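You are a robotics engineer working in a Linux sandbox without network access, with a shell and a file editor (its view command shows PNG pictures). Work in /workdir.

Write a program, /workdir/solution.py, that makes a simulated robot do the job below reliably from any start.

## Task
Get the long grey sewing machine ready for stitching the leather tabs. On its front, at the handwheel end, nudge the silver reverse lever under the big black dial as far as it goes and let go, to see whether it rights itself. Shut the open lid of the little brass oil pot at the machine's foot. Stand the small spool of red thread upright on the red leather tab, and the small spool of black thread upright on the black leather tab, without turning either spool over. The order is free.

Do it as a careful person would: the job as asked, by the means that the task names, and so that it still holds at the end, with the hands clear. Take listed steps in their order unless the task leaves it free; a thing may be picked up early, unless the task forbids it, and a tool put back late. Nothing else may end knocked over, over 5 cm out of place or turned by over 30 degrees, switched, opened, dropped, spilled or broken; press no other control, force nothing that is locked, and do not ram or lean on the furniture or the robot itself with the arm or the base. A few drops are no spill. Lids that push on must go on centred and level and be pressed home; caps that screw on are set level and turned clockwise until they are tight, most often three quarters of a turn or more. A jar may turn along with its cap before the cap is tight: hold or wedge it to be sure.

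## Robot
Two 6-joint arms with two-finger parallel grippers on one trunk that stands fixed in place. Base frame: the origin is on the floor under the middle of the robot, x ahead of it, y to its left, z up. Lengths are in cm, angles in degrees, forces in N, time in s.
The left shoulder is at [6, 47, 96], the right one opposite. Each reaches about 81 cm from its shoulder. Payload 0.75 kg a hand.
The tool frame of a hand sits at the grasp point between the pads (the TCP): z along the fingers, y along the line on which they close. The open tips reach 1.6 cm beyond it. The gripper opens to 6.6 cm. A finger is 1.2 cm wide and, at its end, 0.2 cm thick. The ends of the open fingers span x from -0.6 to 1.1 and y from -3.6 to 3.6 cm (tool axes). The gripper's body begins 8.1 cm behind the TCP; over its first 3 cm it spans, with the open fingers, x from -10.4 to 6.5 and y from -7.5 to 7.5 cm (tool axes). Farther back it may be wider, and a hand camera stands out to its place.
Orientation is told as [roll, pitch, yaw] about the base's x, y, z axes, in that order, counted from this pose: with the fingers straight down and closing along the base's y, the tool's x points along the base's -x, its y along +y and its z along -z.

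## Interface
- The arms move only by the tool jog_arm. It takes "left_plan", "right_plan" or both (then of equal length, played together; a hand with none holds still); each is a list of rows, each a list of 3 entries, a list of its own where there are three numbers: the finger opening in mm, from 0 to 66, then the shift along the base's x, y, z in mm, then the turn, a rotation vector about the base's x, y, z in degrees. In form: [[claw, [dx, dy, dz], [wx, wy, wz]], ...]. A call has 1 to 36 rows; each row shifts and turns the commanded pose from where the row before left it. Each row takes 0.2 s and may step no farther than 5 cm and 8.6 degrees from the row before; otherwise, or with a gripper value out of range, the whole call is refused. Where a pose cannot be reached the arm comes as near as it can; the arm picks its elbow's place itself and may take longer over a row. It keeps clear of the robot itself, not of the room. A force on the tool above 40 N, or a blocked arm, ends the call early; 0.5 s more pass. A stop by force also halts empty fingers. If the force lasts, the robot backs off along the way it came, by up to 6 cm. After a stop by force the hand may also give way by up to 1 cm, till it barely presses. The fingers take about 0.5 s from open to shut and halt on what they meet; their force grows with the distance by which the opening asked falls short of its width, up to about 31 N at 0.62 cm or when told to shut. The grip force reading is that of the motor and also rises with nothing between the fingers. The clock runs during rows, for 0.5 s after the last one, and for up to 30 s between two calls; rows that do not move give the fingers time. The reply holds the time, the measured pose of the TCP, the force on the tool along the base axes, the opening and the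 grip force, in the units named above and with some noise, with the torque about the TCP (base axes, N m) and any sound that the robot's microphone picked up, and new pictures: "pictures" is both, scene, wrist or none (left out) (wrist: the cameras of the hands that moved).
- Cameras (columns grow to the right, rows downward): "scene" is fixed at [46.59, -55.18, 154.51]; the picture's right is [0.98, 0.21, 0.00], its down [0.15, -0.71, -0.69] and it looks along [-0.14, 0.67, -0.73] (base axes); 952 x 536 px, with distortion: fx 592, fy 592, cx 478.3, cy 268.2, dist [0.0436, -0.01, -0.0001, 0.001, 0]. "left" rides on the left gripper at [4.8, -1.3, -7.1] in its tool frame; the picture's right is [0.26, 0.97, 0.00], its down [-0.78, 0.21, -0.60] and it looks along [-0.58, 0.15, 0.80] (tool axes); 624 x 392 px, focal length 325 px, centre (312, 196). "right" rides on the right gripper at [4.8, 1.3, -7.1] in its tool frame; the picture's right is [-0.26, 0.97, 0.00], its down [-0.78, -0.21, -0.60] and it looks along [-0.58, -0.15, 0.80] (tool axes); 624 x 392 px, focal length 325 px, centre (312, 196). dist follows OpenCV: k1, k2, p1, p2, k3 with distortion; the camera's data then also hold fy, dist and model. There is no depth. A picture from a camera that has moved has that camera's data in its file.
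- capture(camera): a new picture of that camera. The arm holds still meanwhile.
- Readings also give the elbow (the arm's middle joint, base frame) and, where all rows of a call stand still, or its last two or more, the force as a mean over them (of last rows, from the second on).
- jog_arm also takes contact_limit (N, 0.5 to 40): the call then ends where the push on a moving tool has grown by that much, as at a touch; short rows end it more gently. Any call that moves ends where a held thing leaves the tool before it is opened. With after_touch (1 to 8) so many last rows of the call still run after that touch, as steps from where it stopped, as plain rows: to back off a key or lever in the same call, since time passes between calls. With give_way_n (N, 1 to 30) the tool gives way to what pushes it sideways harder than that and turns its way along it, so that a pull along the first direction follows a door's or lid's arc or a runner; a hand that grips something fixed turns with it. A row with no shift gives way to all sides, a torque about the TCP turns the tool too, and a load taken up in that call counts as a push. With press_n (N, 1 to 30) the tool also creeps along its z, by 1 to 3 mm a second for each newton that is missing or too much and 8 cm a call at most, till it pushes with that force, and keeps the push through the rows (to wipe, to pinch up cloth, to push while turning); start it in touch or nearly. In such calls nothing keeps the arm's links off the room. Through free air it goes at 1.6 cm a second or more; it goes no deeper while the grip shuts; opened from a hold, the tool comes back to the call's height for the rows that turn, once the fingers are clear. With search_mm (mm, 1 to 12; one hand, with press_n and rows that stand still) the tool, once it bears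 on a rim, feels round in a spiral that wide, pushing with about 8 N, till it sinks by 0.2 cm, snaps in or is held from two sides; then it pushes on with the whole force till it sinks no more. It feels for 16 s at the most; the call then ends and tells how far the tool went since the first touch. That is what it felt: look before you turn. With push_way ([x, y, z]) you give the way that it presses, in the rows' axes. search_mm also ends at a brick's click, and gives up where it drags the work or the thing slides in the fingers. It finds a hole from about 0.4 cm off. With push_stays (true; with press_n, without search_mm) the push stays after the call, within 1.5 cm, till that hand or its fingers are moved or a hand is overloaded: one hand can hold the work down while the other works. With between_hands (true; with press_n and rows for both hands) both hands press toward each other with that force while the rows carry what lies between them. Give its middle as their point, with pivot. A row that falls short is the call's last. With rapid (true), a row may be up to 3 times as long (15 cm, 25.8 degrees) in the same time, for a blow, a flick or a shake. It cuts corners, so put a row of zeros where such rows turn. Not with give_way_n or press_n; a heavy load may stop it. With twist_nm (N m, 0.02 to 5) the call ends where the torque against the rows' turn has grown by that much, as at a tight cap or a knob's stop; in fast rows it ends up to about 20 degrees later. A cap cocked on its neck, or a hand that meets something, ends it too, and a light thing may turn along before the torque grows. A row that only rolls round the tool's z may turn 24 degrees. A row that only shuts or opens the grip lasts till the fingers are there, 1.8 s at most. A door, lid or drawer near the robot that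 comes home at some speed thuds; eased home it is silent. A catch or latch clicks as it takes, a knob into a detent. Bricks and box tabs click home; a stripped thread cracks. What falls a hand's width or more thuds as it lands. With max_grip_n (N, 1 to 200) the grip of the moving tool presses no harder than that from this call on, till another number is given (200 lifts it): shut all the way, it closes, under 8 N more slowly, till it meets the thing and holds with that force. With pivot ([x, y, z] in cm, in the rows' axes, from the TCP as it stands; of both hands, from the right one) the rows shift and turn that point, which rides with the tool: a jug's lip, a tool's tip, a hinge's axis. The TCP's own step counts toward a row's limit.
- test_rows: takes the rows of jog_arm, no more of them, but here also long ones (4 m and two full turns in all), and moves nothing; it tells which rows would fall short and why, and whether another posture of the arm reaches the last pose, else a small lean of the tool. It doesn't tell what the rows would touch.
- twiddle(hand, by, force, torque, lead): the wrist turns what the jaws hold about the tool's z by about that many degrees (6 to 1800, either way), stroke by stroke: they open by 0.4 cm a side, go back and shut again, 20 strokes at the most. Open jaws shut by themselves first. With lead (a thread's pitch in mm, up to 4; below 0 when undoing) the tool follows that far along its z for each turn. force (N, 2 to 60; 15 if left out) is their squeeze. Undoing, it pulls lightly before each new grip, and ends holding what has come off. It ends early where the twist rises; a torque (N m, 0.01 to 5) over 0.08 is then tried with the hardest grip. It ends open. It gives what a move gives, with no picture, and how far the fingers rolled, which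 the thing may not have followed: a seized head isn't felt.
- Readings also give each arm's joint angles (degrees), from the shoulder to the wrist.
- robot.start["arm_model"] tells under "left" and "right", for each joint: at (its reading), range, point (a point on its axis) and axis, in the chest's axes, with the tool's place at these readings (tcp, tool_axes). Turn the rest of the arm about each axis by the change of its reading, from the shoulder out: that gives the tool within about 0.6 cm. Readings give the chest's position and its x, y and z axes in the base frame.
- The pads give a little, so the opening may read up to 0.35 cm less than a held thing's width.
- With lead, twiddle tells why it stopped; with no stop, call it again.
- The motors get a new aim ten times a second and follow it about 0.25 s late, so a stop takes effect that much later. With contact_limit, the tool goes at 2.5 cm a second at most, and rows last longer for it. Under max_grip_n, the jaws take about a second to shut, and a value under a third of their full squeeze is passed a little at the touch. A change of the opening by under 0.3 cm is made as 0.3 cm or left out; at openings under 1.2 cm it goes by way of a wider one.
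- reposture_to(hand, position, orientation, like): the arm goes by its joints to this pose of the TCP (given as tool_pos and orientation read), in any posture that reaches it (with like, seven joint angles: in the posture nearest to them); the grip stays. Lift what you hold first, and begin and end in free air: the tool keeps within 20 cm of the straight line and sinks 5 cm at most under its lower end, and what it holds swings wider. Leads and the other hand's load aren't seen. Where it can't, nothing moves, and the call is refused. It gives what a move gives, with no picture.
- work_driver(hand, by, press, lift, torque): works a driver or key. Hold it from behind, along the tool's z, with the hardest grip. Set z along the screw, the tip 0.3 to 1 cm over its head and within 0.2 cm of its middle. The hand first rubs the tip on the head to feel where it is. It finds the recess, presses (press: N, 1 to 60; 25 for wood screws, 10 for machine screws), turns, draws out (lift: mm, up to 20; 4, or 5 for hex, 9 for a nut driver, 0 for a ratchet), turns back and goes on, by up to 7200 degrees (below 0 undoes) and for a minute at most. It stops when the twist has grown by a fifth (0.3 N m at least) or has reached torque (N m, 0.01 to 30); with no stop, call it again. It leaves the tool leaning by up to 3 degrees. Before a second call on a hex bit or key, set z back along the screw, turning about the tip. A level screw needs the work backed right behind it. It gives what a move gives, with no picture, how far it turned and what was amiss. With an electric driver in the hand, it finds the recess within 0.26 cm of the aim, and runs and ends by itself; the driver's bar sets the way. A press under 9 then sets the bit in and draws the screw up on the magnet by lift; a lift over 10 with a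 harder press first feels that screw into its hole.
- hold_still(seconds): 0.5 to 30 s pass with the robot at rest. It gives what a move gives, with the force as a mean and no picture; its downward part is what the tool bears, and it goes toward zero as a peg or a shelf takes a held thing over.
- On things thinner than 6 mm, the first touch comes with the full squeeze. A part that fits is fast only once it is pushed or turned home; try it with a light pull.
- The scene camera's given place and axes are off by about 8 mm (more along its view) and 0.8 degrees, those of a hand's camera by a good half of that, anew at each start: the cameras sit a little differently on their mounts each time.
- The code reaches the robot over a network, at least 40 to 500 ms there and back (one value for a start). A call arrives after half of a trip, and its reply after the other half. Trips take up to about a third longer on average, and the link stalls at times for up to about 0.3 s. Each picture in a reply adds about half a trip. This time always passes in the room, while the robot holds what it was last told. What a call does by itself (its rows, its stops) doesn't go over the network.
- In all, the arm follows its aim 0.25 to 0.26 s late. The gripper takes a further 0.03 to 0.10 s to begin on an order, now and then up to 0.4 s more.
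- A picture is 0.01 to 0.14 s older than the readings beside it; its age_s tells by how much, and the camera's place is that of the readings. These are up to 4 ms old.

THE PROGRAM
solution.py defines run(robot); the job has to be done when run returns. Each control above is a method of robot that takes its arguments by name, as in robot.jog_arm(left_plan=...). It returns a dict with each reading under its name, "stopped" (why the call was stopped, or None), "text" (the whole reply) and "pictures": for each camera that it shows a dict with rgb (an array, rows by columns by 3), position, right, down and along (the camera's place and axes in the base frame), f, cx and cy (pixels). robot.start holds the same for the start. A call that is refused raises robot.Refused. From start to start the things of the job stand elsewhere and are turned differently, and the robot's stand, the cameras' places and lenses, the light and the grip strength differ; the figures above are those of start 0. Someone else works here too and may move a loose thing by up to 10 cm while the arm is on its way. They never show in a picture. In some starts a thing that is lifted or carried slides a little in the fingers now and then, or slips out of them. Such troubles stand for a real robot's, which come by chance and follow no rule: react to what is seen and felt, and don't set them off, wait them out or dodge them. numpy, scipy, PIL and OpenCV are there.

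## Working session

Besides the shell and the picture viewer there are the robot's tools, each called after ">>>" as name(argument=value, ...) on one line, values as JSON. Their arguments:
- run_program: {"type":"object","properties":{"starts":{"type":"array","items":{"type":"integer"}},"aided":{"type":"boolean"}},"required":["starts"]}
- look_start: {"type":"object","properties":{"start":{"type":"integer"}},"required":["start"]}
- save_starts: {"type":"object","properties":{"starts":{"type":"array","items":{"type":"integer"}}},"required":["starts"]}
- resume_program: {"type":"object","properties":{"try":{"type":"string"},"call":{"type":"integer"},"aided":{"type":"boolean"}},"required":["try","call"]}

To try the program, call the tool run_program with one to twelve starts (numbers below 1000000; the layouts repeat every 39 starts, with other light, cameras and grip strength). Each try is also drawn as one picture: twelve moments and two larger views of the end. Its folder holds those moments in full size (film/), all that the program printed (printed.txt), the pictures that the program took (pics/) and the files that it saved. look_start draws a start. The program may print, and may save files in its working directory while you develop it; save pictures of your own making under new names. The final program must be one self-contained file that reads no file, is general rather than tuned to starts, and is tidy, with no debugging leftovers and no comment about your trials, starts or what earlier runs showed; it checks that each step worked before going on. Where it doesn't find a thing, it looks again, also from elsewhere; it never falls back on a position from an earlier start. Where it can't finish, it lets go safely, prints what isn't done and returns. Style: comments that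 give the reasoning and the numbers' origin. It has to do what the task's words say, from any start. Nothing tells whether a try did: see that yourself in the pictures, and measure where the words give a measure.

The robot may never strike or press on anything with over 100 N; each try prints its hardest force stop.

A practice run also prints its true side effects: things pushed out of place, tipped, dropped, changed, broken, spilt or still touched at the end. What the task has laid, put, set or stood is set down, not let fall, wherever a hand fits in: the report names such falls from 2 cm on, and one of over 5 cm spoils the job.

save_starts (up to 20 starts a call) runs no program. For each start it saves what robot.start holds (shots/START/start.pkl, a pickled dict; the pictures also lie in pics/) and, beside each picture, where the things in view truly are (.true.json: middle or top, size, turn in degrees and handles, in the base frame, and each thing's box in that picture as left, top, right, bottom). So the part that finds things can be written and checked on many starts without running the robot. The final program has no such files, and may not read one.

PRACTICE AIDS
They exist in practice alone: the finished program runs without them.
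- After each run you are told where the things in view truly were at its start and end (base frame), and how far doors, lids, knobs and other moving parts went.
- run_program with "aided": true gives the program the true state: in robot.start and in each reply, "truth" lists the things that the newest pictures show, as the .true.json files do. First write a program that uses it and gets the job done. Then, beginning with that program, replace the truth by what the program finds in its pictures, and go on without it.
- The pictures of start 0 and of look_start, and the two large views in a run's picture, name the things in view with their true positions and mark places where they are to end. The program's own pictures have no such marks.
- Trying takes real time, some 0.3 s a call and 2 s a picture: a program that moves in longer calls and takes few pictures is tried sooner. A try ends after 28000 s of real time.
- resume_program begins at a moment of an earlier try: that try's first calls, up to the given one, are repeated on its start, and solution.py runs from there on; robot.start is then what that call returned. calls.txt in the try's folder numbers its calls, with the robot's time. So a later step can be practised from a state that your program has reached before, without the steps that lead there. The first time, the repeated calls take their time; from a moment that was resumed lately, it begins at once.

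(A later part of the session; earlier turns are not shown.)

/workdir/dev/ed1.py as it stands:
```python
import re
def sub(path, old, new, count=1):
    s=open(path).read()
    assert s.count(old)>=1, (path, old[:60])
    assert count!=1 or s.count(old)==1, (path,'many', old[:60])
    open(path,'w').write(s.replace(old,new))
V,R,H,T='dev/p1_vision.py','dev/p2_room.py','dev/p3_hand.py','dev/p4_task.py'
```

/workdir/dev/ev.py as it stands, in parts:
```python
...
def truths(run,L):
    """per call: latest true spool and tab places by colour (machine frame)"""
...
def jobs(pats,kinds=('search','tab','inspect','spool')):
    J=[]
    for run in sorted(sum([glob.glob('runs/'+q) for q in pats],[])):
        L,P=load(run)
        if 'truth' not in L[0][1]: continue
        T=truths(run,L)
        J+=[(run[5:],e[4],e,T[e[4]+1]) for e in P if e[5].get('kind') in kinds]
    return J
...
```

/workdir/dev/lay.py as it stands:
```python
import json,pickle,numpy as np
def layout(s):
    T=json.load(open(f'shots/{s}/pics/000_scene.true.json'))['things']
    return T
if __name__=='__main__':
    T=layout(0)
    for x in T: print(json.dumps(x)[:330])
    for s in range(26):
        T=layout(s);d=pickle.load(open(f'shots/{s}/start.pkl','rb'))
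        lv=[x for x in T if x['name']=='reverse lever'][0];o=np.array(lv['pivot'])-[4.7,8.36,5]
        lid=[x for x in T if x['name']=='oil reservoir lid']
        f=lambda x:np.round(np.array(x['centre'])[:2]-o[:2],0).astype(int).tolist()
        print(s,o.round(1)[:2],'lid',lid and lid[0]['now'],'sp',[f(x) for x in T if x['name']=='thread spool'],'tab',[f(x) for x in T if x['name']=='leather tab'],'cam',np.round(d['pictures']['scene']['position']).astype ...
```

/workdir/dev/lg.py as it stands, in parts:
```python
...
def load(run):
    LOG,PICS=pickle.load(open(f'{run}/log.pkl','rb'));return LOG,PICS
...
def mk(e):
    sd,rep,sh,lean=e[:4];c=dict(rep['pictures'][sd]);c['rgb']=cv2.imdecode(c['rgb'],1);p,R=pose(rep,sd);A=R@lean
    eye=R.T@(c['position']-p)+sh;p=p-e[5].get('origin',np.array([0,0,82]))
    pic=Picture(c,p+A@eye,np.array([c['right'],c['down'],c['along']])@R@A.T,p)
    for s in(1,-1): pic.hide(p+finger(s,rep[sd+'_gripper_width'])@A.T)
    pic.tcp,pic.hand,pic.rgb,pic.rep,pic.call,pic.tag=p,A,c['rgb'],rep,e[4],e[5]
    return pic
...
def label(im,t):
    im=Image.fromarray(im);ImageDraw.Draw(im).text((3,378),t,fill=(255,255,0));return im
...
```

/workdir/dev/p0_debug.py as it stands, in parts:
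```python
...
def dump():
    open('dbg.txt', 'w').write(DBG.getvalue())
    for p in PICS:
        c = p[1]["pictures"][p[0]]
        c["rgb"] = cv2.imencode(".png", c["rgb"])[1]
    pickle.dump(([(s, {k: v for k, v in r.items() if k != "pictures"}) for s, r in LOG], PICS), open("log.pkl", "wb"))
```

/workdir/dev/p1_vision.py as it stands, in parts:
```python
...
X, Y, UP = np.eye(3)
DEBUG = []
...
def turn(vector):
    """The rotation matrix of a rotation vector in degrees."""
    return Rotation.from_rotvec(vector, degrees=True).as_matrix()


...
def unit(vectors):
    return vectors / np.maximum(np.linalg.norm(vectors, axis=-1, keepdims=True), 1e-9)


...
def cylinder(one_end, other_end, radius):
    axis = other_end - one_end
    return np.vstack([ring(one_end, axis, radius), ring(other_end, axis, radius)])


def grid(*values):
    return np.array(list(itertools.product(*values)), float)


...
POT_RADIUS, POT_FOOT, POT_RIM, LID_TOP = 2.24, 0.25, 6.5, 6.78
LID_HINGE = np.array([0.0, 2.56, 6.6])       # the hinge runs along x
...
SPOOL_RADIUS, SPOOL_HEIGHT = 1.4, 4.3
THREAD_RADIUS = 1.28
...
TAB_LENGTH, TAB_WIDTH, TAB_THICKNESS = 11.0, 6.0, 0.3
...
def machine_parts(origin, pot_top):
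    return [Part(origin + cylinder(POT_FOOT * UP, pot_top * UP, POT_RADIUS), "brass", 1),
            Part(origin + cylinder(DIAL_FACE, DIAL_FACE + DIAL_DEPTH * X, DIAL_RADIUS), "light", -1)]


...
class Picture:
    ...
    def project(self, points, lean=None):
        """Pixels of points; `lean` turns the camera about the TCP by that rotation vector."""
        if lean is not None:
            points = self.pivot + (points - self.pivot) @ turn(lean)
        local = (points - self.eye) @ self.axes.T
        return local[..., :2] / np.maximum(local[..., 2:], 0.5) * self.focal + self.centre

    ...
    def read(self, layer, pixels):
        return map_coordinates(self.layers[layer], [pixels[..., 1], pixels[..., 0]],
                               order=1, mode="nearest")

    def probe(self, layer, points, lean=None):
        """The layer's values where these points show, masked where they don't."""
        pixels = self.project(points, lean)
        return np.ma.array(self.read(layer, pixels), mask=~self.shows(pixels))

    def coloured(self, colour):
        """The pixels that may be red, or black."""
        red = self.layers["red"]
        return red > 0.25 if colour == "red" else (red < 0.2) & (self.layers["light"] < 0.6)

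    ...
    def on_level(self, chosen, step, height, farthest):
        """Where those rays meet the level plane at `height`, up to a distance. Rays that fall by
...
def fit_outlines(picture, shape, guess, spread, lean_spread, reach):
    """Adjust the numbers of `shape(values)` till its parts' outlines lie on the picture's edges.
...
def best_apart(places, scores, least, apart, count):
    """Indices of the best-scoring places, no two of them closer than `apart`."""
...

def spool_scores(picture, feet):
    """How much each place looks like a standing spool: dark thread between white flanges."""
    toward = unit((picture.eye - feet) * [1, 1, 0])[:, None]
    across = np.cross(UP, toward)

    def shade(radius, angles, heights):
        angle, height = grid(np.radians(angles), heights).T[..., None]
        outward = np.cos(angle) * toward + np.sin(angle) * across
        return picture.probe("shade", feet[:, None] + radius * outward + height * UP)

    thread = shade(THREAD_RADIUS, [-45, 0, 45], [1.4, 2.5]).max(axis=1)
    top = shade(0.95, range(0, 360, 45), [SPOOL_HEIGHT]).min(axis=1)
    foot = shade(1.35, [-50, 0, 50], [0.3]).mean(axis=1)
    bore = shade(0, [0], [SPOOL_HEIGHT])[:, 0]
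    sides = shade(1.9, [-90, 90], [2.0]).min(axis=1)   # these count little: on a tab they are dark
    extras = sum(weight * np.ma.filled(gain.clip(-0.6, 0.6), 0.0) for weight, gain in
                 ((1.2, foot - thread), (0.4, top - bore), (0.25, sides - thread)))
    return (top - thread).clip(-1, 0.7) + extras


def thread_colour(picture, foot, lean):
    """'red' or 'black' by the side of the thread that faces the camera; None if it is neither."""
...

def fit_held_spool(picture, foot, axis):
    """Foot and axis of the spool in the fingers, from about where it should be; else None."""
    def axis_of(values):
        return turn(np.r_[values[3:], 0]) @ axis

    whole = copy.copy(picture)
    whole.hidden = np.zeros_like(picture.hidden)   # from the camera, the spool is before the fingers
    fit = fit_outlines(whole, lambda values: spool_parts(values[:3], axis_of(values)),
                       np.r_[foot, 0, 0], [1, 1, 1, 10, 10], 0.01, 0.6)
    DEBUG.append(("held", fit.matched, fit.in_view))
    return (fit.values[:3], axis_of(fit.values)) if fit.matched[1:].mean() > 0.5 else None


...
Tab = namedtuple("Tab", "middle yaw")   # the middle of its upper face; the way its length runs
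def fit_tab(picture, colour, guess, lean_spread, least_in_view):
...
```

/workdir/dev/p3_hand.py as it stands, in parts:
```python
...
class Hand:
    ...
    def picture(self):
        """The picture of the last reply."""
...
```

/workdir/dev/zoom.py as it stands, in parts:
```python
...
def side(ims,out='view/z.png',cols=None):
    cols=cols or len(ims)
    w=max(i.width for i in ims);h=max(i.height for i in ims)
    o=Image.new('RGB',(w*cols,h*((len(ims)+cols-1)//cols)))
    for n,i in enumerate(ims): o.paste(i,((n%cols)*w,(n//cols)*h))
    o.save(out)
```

View /workdir/view/z.png

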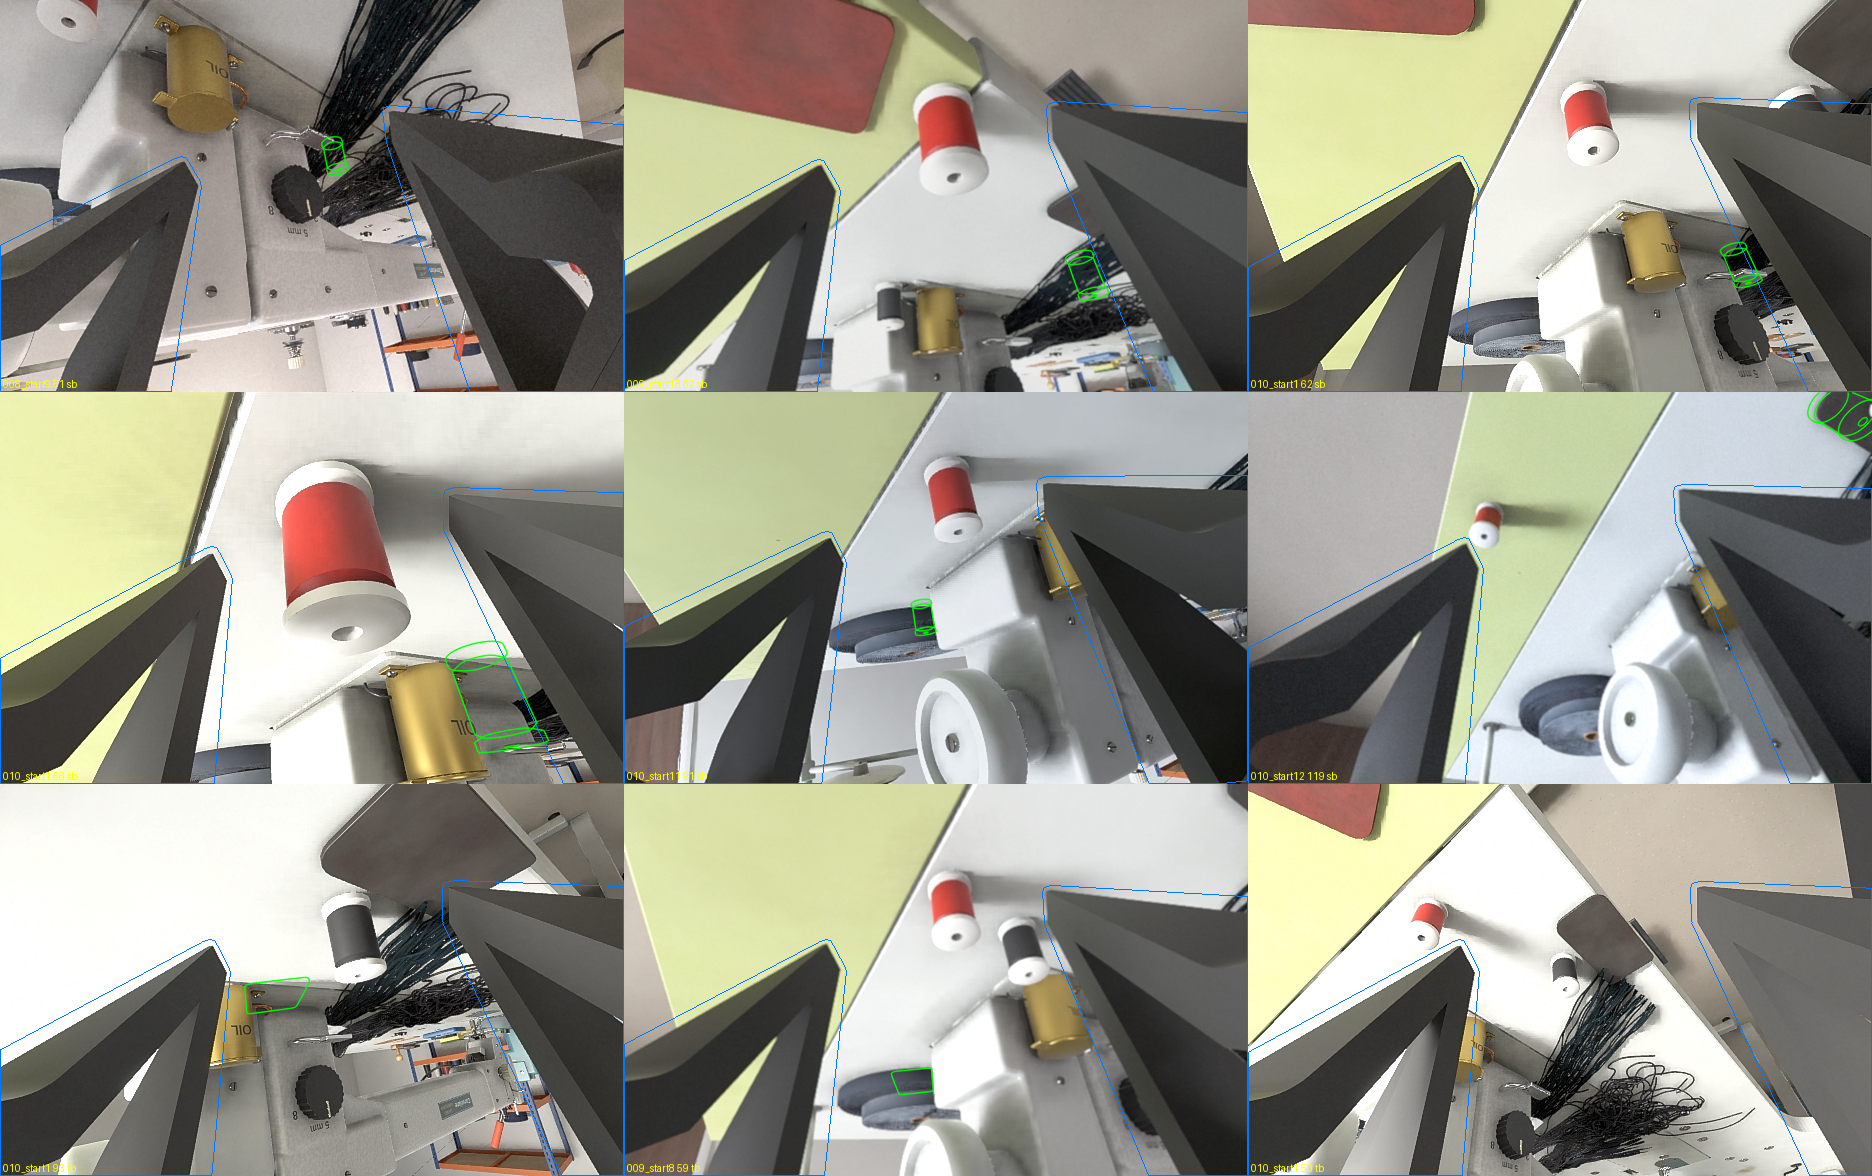

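```bash
cd /workdir && cat > dev/z14.py <<'E'
exec(open("dev/ev.py").read().split("\nif __name__")[0])
def feats(p,foot,lean):
    toward = unit((p.eye - foot) * [1, 1, 0]);across=np.cross(UP,toward)
    def pr(layer,radius,angles,heights):
        a,h=grid(np.radians(angles),heights).T[...,None]
        return p.probe(layer,foot+radius*(np.cos(a)*toward+np.sin(a)*across)+h*UP,lean)
    th=pr('shade',1.28,[-50,-25,0,25,50],[1.3,1.8,2.3,2.8]);top=pr('shade',.9,range(0,360,30),[4.3]);ft=pr('shade',1.38,[-50,-25,0,25,50],[.25]);bore=pr('shade',0,[0],[4.3])
    g=lambda x:float(np.ma.filled(x,np.nan))
    return [g(np.ma.median(top)),g(top.min()),g(np.ma.median(ft)),g(np.ma.median(th)),g(th.max()),g(np.ma.median(top)-bore[0])]
def one(a):
    run,i,e,t=a;p=mk(e);res=[]
    for k,c in enumerate(('red','black')):
        foot=t['thread spool'][k]-2.15*UP
        sides = np.vstack([p.on_level(p.coloured(c), 2, level, 45) for level in (1, 2, 3)])
        feet = sides - 2.0 * UP - THREAD_RADIUS * unit((p.eye - sides) * [1, 1, 0]);s=spool_scores(p,feet);got=0
        for n,ix in enumerate(best_apart(unit(feet - p.eye), s, 0.5, 0.04, 6)):
            fit = fit_outlines(p, spool_parts, feet[ix], [2, 2, 0.8], 1.5, 0.6)
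            if fit.in_view[1:3].min()<=.6 or thread_colour(p,fit.values,fit.lean)!=c: continue
            near=np.linalg.norm((fit.values-foot)[:2])<3.5
            res.append([k,near,n,s[ix],*fit.matched,*feats(p,fit.values,fit.lean),np.linalg.norm(fit.values-p.eye),i,run])
    return res
J=jobs(['00[89]*','0[1-9]*'])
with mp.Pool(2) as pool: R=sum(pool.map(one,J),[])
pickle.dump(R,open('dev/feat.pkl','wb'))
E
OMP_NUM_THREADS=1 python3 dev/z14.py; cat > dev/z15.py <<'E'
import pickle,numpy as np,matplotlib
matplotlib.use('Agg');import matplotlib.pyplot as plt
R=pickle.load(open('dev/feat.pkl','rb'));A=np.array([r[:-1] for r in R],float)
k,near,n,s,m0,m1,m2,m3,top,tmin,ft,th,thmax,bore,d,i=A.T
m=np.maximum(m2,(m1+m3)/2)
fig,ax=plt.subplots(2,3,figsize=(16,9))
for a,(x,y,t) in zip(ax.flat,[(m,tmin-thmax,'m,tmin-thmax'),(m,ft-th,'m,ft-th'),(m,bore,'m,bore'),(top,tmin,'top,tmin'),(ft-th,tmin-thmax,'ft-th,tmin-thmax'),((m1+m2+m3)/3,tmin-thmax,'mean m,tmin-thmax')]):
    for q,c in((near==0,'r'),((near==1)&(m<=.6),'orange'),((near==1)&(m>.6),'g')): a.plot(x[q],y[q],'.',c=c,ms=4)
    a.set_title(t);a.grid()
plt.tight_layout();plt.savefig('view/z.png',dpi=90)
E
python3 dev/z15.py
```

```text
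Traceback (most recent call last):
  File "/workdir/dev/z15.py", line 1, in <module>
    import pickle,numpy as np,matplotlib
ModuleNotFoundError: No module named 'matplotlib'
```

```bash
cd /workdir && cat > dev/scat.py <<'E'
import numpy as np
from PIL import Image,ImageDraw
def scatter(panels,groups,cols=3,W=520,H=380):
    rows=-(-len(panels)//cols);im=Image.new('RGB',(W*cols,H*rows),'white');d=ImageDraw.Draw(im)
    for n,(x,y,t) in enumerate(panels):
        ox,oy=W*(n%cols)+40,H*(n//cols)+15;w,h=W-55,H-40
        (x0,x1),(y0,y1)=[(np.nanmin(v),np.nanmax(v)) for v in(x,y)]
        f=lambda a,b:(ox+(a-x0)/(x1-x0)*w,oy+h-(b-y0)/(y1-y0)*h)
        for lo,hi,hor in((x0,x1,0),(y0,y1,1)):
            st=min(s for s in(.01,.02,.05,.1,.2,.5,1,2,5,10) if (hi-lo)/s<13)
            for v in np.arange(np.ceil(lo/st),np.floor(hi/st)+1)*st:
                a,b=(f(x0,v),f(x1,v)) if hor else (f(v,y0),f(v,y1));d.line([a,b],fill=(225,225,225))
                d.text((a[0]-32,a[1]-5) if hor else (a[0]-8,a[1]+4),f'{v:.2g}',fill='black')
        for q,c in groups:
            for a,b in zip(x[q],y[q]):
                if np.isfinite(a+b): u,v=f(a,b);d.ellipse([u-2,v-2,u+2,v+2],fill=c)
        d.text((ox+5,oy-13),t,fill='blue')
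    im.save('view/z.png')
E
cat > dev/z15.py <<'E'
import pickle,numpy as np,sys
sys.path.insert(0,'dev');from scat import scatter
R=pickle.load(open('dev/feat.pkl','rb'));A=np.array([r[:-1] for r in R],float)
k,near,n,s,m0,m1,m2,m3,top,tmin,ft,th,thmax,bore,d,i=A.T
m=np.maximum(m2,(m1+m3)/2)
scatter([(m,tmin-thmax,'m,tmin-thmax'),(m,ft-th,'m,ft-th'),(m,bore,'m,bore'),(top,tmin,'top,tmin'),(ft-th,tmin-thmax,'ft-th,tmin-thmax'),((m1+m2+m3)/3,tmin-thmax,'mean m,tmin-thmax')],((near==0,'red'),((near==1)&(m<=.6),'orange'),((near==1)&(m>.6),'green')))
E
python3 dev/z15.py
```

```text
(no output)
```

View /workdir/view/z.png

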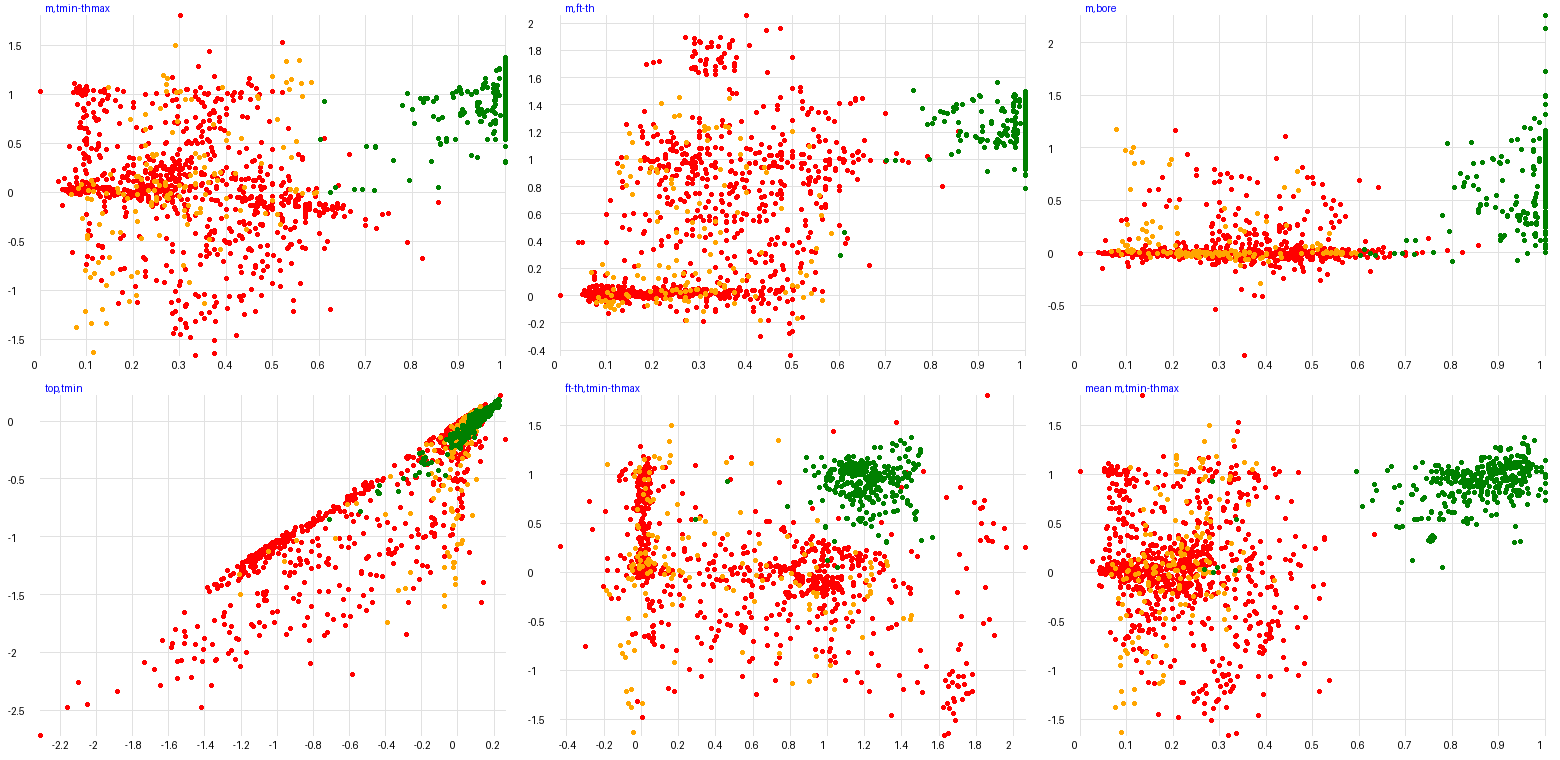

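```bash
cd /workdir && cat > dev/e.py <<'E'
exec(open('dev/ed1.py').read())
s=open(V).read()
a=s.index('def spool_scores');b=s.index('def fit_held_spool')
s=s[:a]+'''# Probes on a spool: radius, angles from the side that faces the camera, heights.
ON_THREAD = (THREAD_RADIUS, [-45, 0, 45], [1.4, 2.5])
ON_TOP = (0.95, range(0, 360, 45), [SPOOL_HEIGHT])
ON_FOOT = (1.35, [-50, 0, 50], [0.3])
IN_BORE = (0, [0], [SPOOL_HEIGHT])
BESIDE = (1.9, [-90, 90], [2.0])


def probe_spools(picture, layer, feet, probes, lean=None):
    """A row of the layer's values for each place at which a spool is taken to stand."""
    radius, angles, heights = probes
    toward = unit((picture.eye - feet) * [1, 1, 0])[:, None]
    angle, height = grid(np.radians(angles), heights).T[..., None]
    outward = np.cos(angle) * toward + np.sin(angle) * np.cross(UP, toward)
    return picture.probe(layer, feet[:, None] + radius * outward + height * UP, lean)


def spool_scores(picture, feet):
    """How much each place looks like a standing spool: dark thread between white flanges."""
    thread, top, foot, bore, beside = (probe_spools(picture, "shade", feet, probes)
                                       for probes in (ON_THREAD, ON_TOP, ON_FOOT, IN_BORE, BESIDE))
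    thread, top = thread.max(axis=1), top.min(axis=1)
    # What is beside the spool counts little, since a tab is as dark as the thread.
    gains = ((1.2, foot.mean(axis=1) - thread), (0.4, top - bore[:, 0]), (0.25, beside.min(axis=1) - thread))
    return (top - thread).clip(-1, 0.7) + sum(weight * np.ma.filled(gain.clip(-0.6, 0.6), 0.0)
                                              for weight, gain in gains)


def fit_spool(picture, colour, guess, lean_spread):
    """The foot of the spool of this colour, if it stands about there; else None."""
    fit = fit_outlines(picture, spool_parts, guess, [2, 2, 0.8], lean_spread, 0.6)

    def seen(layer, probes):
        return np.ma.filled(np.ma.median(probe_spools(picture, layer, fit.values[None], probes, fit.lean)), np.nan)

    # A spool matches by 0.6 or more, and its flanges are over twice as light as its thread.
    shaped = fit.in_view[1:3].min() > 0.6 and fit.matched[1:].mean() > 0.52
    flanged = all(seen("shade", flange) - seen("shade", ON_THREAD) > 0.6 for flange in (ON_TOP, ON_FOOT))
    coloured = seen("red", ON_THREAD) > 0.3 if colour == "red" else seen("red", ON_THREAD) < 0.15
    DEBUG.append((colour, fit.matched, fit.in_view, np.array([seen("shade", q) for q in (ON_THREAD, ON_TOP, ON_FOOT)])))
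    return fit.values if shaped and flanged and coloured else None


'''+s[b:]
open(V,'w').write(s)
E
python3 dev/e.py; cat > dev/z14.py <<'E'
exec(open("dev/ev.py").read().split("\nif __name__")[0])
for run,call in [('010_start1',50),('010_start12',121),('010_start12',127),('010_start12',133),('010_start12',137)]:
    L,P=load('runs/'+run);T=truths(run,L);e=[e for e in P if e[4]==call][0];picture=mk(e);m=T[call+1]['leather tab'][1]
    middles = picture.on_level(picture.coloured('black'), 5, TAB_THICKNESS, 55)
    places = np.array([np.r_[middle, yaw] for middle in middles[::1 + len(middles) // 3000] for yaw in range(0, 180, 15)]).reshape(-1, 4)
    axes = np.transpose(turn(places[:, 3:] * UP), (0, 2, 1))
    inner = grid([-4.6, -2.3, 0, 2.3, 4.6], [-2.1, 0, 2.1], [0])
    outer = np.vstack([grid([-4.5, -1.5, 1.5, 4.5], [-3.9, 3.9], [0]), grid([-6.4, 6.4], [-2, 0, 2], [0])])
    within, without = (-picture.probe('shade', places[:, None, :3] + offsets @ axes) for offsets in (inner, outer))
    med=np.ma.median(within, axis=1)[:, None]
    contrast = (med - without).clip(-0.3, 0.6)
    s0 = contrast.sum(axis=1) / len(outer) - np.abs(within - within.mean(axis=1)[:, None]).mean(axis=1)
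    s1 = contrast.sum(axis=1) / len(outer) - np.abs(within - med).clip(0,.4).mean(axis=1)*1.5
    for s in(s0,s1):
        print(run,call,[(round(float(s[i]),2),(places[i,:2]-m[:2]).round().astype(int).tolist(),int(places[i,3])) for i in best_apart(places[:,:3],s,0,3,5)])
    for g in (m,m+[0,.8,0]):
        DEBUG.clear();print('   fit',fit_tab(picture,'black',Tab(g,90),1,.6),[np.round(x[1:],3) for x in DEBUG])
E
python3 dev/z14.py 2>&1 | cut -c1-220
```

```text
010_start1 50 [(0.41, [0, 0], 105), (0.21, [20, 18], 45), (0.2, [7, 11], 30), (0.17, [4, 6], 60), (0.16, [11, 14], 45)]
010_start1 50 [(0.38, [0, 0], 105), (0.29, [3, -2], 15), (0.22, [20, 18], 45), (0.22, [-2, -3], 15), (0.17, [5, 8], 45)]
   fit Tab(middle=array([-20.91953814,   0.51905534,   0.23556988]), yaw=np.float64(89.24505820869271)) [array([ 0.078, -1.136,  0.02 ,  0.844,  1.   ])]
   fit Tab(middle=array([-20.92382241,   0.53378139,   0.23923428]), yaw=np.float64(89.25921692041412)) [array([ 0.078, -1.136,  0.02 ,  0.844,  1.   ])]
010_start12 121 [(0.38, [-2, 0], 105), (0.28, [7, 11], 30), (0.22, [21, 21], 45), (0.18, [25, 24], 30), (0.17, [10, 13], 120)]
010_start12 121 [(0.33, [-2, 0], 105), (0.24, [6, 10], 15), (0.21, [0, -2], 90), (0.19, [4, 9], 15), (0.18, [25, 24], 120)]
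   fit Tab(middle=array([-21.07770501,   0.40764071,  -0.02375166]), yaw=np.float64(89.81310172888644)) [array([ 0.008, -1.165,  0.048,  0.703,  1.   ])]
   fit Tab(middle=array([-21.07943753,   0.41444261,  -0.02314333]), yaw=np.float64(89.82671172624258)) [array([ 0.008, -1.164,  0.048,  0.703,  1.   ])]
010_start12 127 [(0.24, [5, 11], 30), (0.21, [0, 0], 90), (0.18, [18, 18], 30), (0.15, [-25, 8], 90), (0.13, [-26, 12], 105)]
010_start12 127 [(0.32, [0, 0], 90), (0.25, [0, -4], 90), (0.24, [2, -1], 15), (0.23, [5, 11], 30), (0.15, [-25, 9], 90)]
   fit None [array([ 0.034, -1.205,  0.051,  0.875,  1.   ])]
   fit None [array([ 0.034, -1.205,  0.05 ,  0.859,  1.   ])]
010_start12 133 [(0.36, [-2, 0], 120), (0.28, [7, 11], 30), (0.21, [25, 23], 45), (0.19, [12, 14], 30), (0.17, [22, 20], 30)]
010_start12 133 [(0.31, [-2, 0], 105), (0.3, [6, 10], 45), (0.22, [2, -2], 15), (0.22, [25, 22], 15), (0.14, [12, 14], 30)]
   fit None [array([ 0.032, -1.194,  0.056,  0.656,  1.   ])]
   fit None [array([ 0.032, -1.194,  0.056,  0.656,  1.   ])]
010_start12 137 [(0.33, [-1, 0], 105), (0.3, [7, 11], 45), (0.21, [26, 22], 15), (0.18, [18, 18], 45), (0.16, [-4, 3], 135)]
010_start12 137 [(0.31, [7, 11], 45), (0.3, [-1, -1], 135), (0.22, [25, 22], 150), (0.17, [-5, 3], 0), (0.15, [16, 15], 30)]
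   fit None [array([ 0.033, -1.224,  0.057,  0.688,  1.   ])]
   fit None [array([ 0.033, -1.224,  0.057,  0.688,  1.   ])]
```

```bash
cd /workdir && cat > dev/z10.py <<'E'
exec(open('dev/lg.py').read().split("if __name__")[0])
import glob
def lid_parts(values):
    disc = LID_HINGE + (cylinder(POT_RIM*UP, LID_TOP*UP, POT_RADIUS) - LID_HINGE) @ turn(values[3]*X)
    pot, dial = machine_parts(values[:3], POT_RIM)
    return [pot._replace(points=np.vstack([pot.points, values[:3] + disc])), dial]
ims=[]
for r in sorted(glob.glob('runs/00[89]*')+glob.glob('runs/01*')):
    L,P=load(r);line=r
    for e in P:
        if e[0]=='left' and e[5].get('kind') in('sight','lid') and e[5].get('fit'):
            now=[x['now'] for x in e[1]['truth'] if x['name']=='oil reservoir lid']
            if now[0]>50: continue
            p=mk(e);v,lean=e[5]['fit'][:2]
            R=turn(lean);p.eye=p.pivot+R@(p.eye-p.pivot)-v;p.axes=p.axes@R.T;p.pivot=p.pivot-v
            fit=fit_outlines(p,lid_parts,np.r_[0,0,0,4.],[1,1,1,15],1.5,1.0)
            line+=f" | {now[0]:.0f}: {fit.values[3]:.1f} m{fit.matched[0]:.2f} v{fit.in_view[0]:.2f}"
            if r[5:8]=='010' and e[5]['kind']=='lid':
                c=p.project(5*UP).astype(int);im=cv2.resize(cv2.getRectSubPix(p.rgb,(130,130),tuple(map(float,c))),None,fx=3,fy=3,interpolation=cv2.INTER_CUBIC)
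                uv=(p.project(lid_parts(fit.values)[0].points,fit.lean)-c+65)*3-.5;cv2.polylines(im,[cv2.convexHull((uv*16).astype('i4'))],True,(0,255,0),1,cv2.LINE_AA,4)
                ims.append(label(im,f'{r} {now}'))
    print(line)
side(ims,cols=4)
E
python3 dev/z10.py 2>&1 | tail -20
```

```text
runs/008_start10
runs/008_start18
runs/008_start5
runs/008_start9 | -0: 0.2 m0.83 v1.00
runs/009_start10 | -0: 0.0 m0.76 v0.84
runs/009_start11 | -0: 0.2 m0.71 v0.77 | -0: -1.5 m0.83 v0.73 | -0: 0.8 m0.69 v0.81 | -0: -1.5 m0.87 v0.73 | -0: 0.8 m0.76 v0.80
runs/009_start18 | -0: 0.8 m0.76 v0.84
runs/009_start20 | -0: 0.1 m0.78 v1.00
runs/009_start8 | -0: 0.2 m0.88 v0.81
runs/009_start9 | -0: -0.3 m0.74 v0.95
runs/010_start1 | -0: 2.1 m0.83 v1.00
runs/010_start11 | -0: 1.1 m0.80 v1.00
runs/010_start12 | 11: 11.5 m0.80 v1.00 | 11: 7.2 m0.69 v0.75 | 6: 7.0 m0.80 v1.00 | 6: 3.4 m0.78 v0.78 | -0: 1.1 m0.75 v1.00
runs/010_start2 | -0: 1.3 m0.84 v1.00
runs/010_start4 | -0: -0.0 m0.75 v1.00
runs/010_start6 | -0: -0.3 m0.84 v1.00
```

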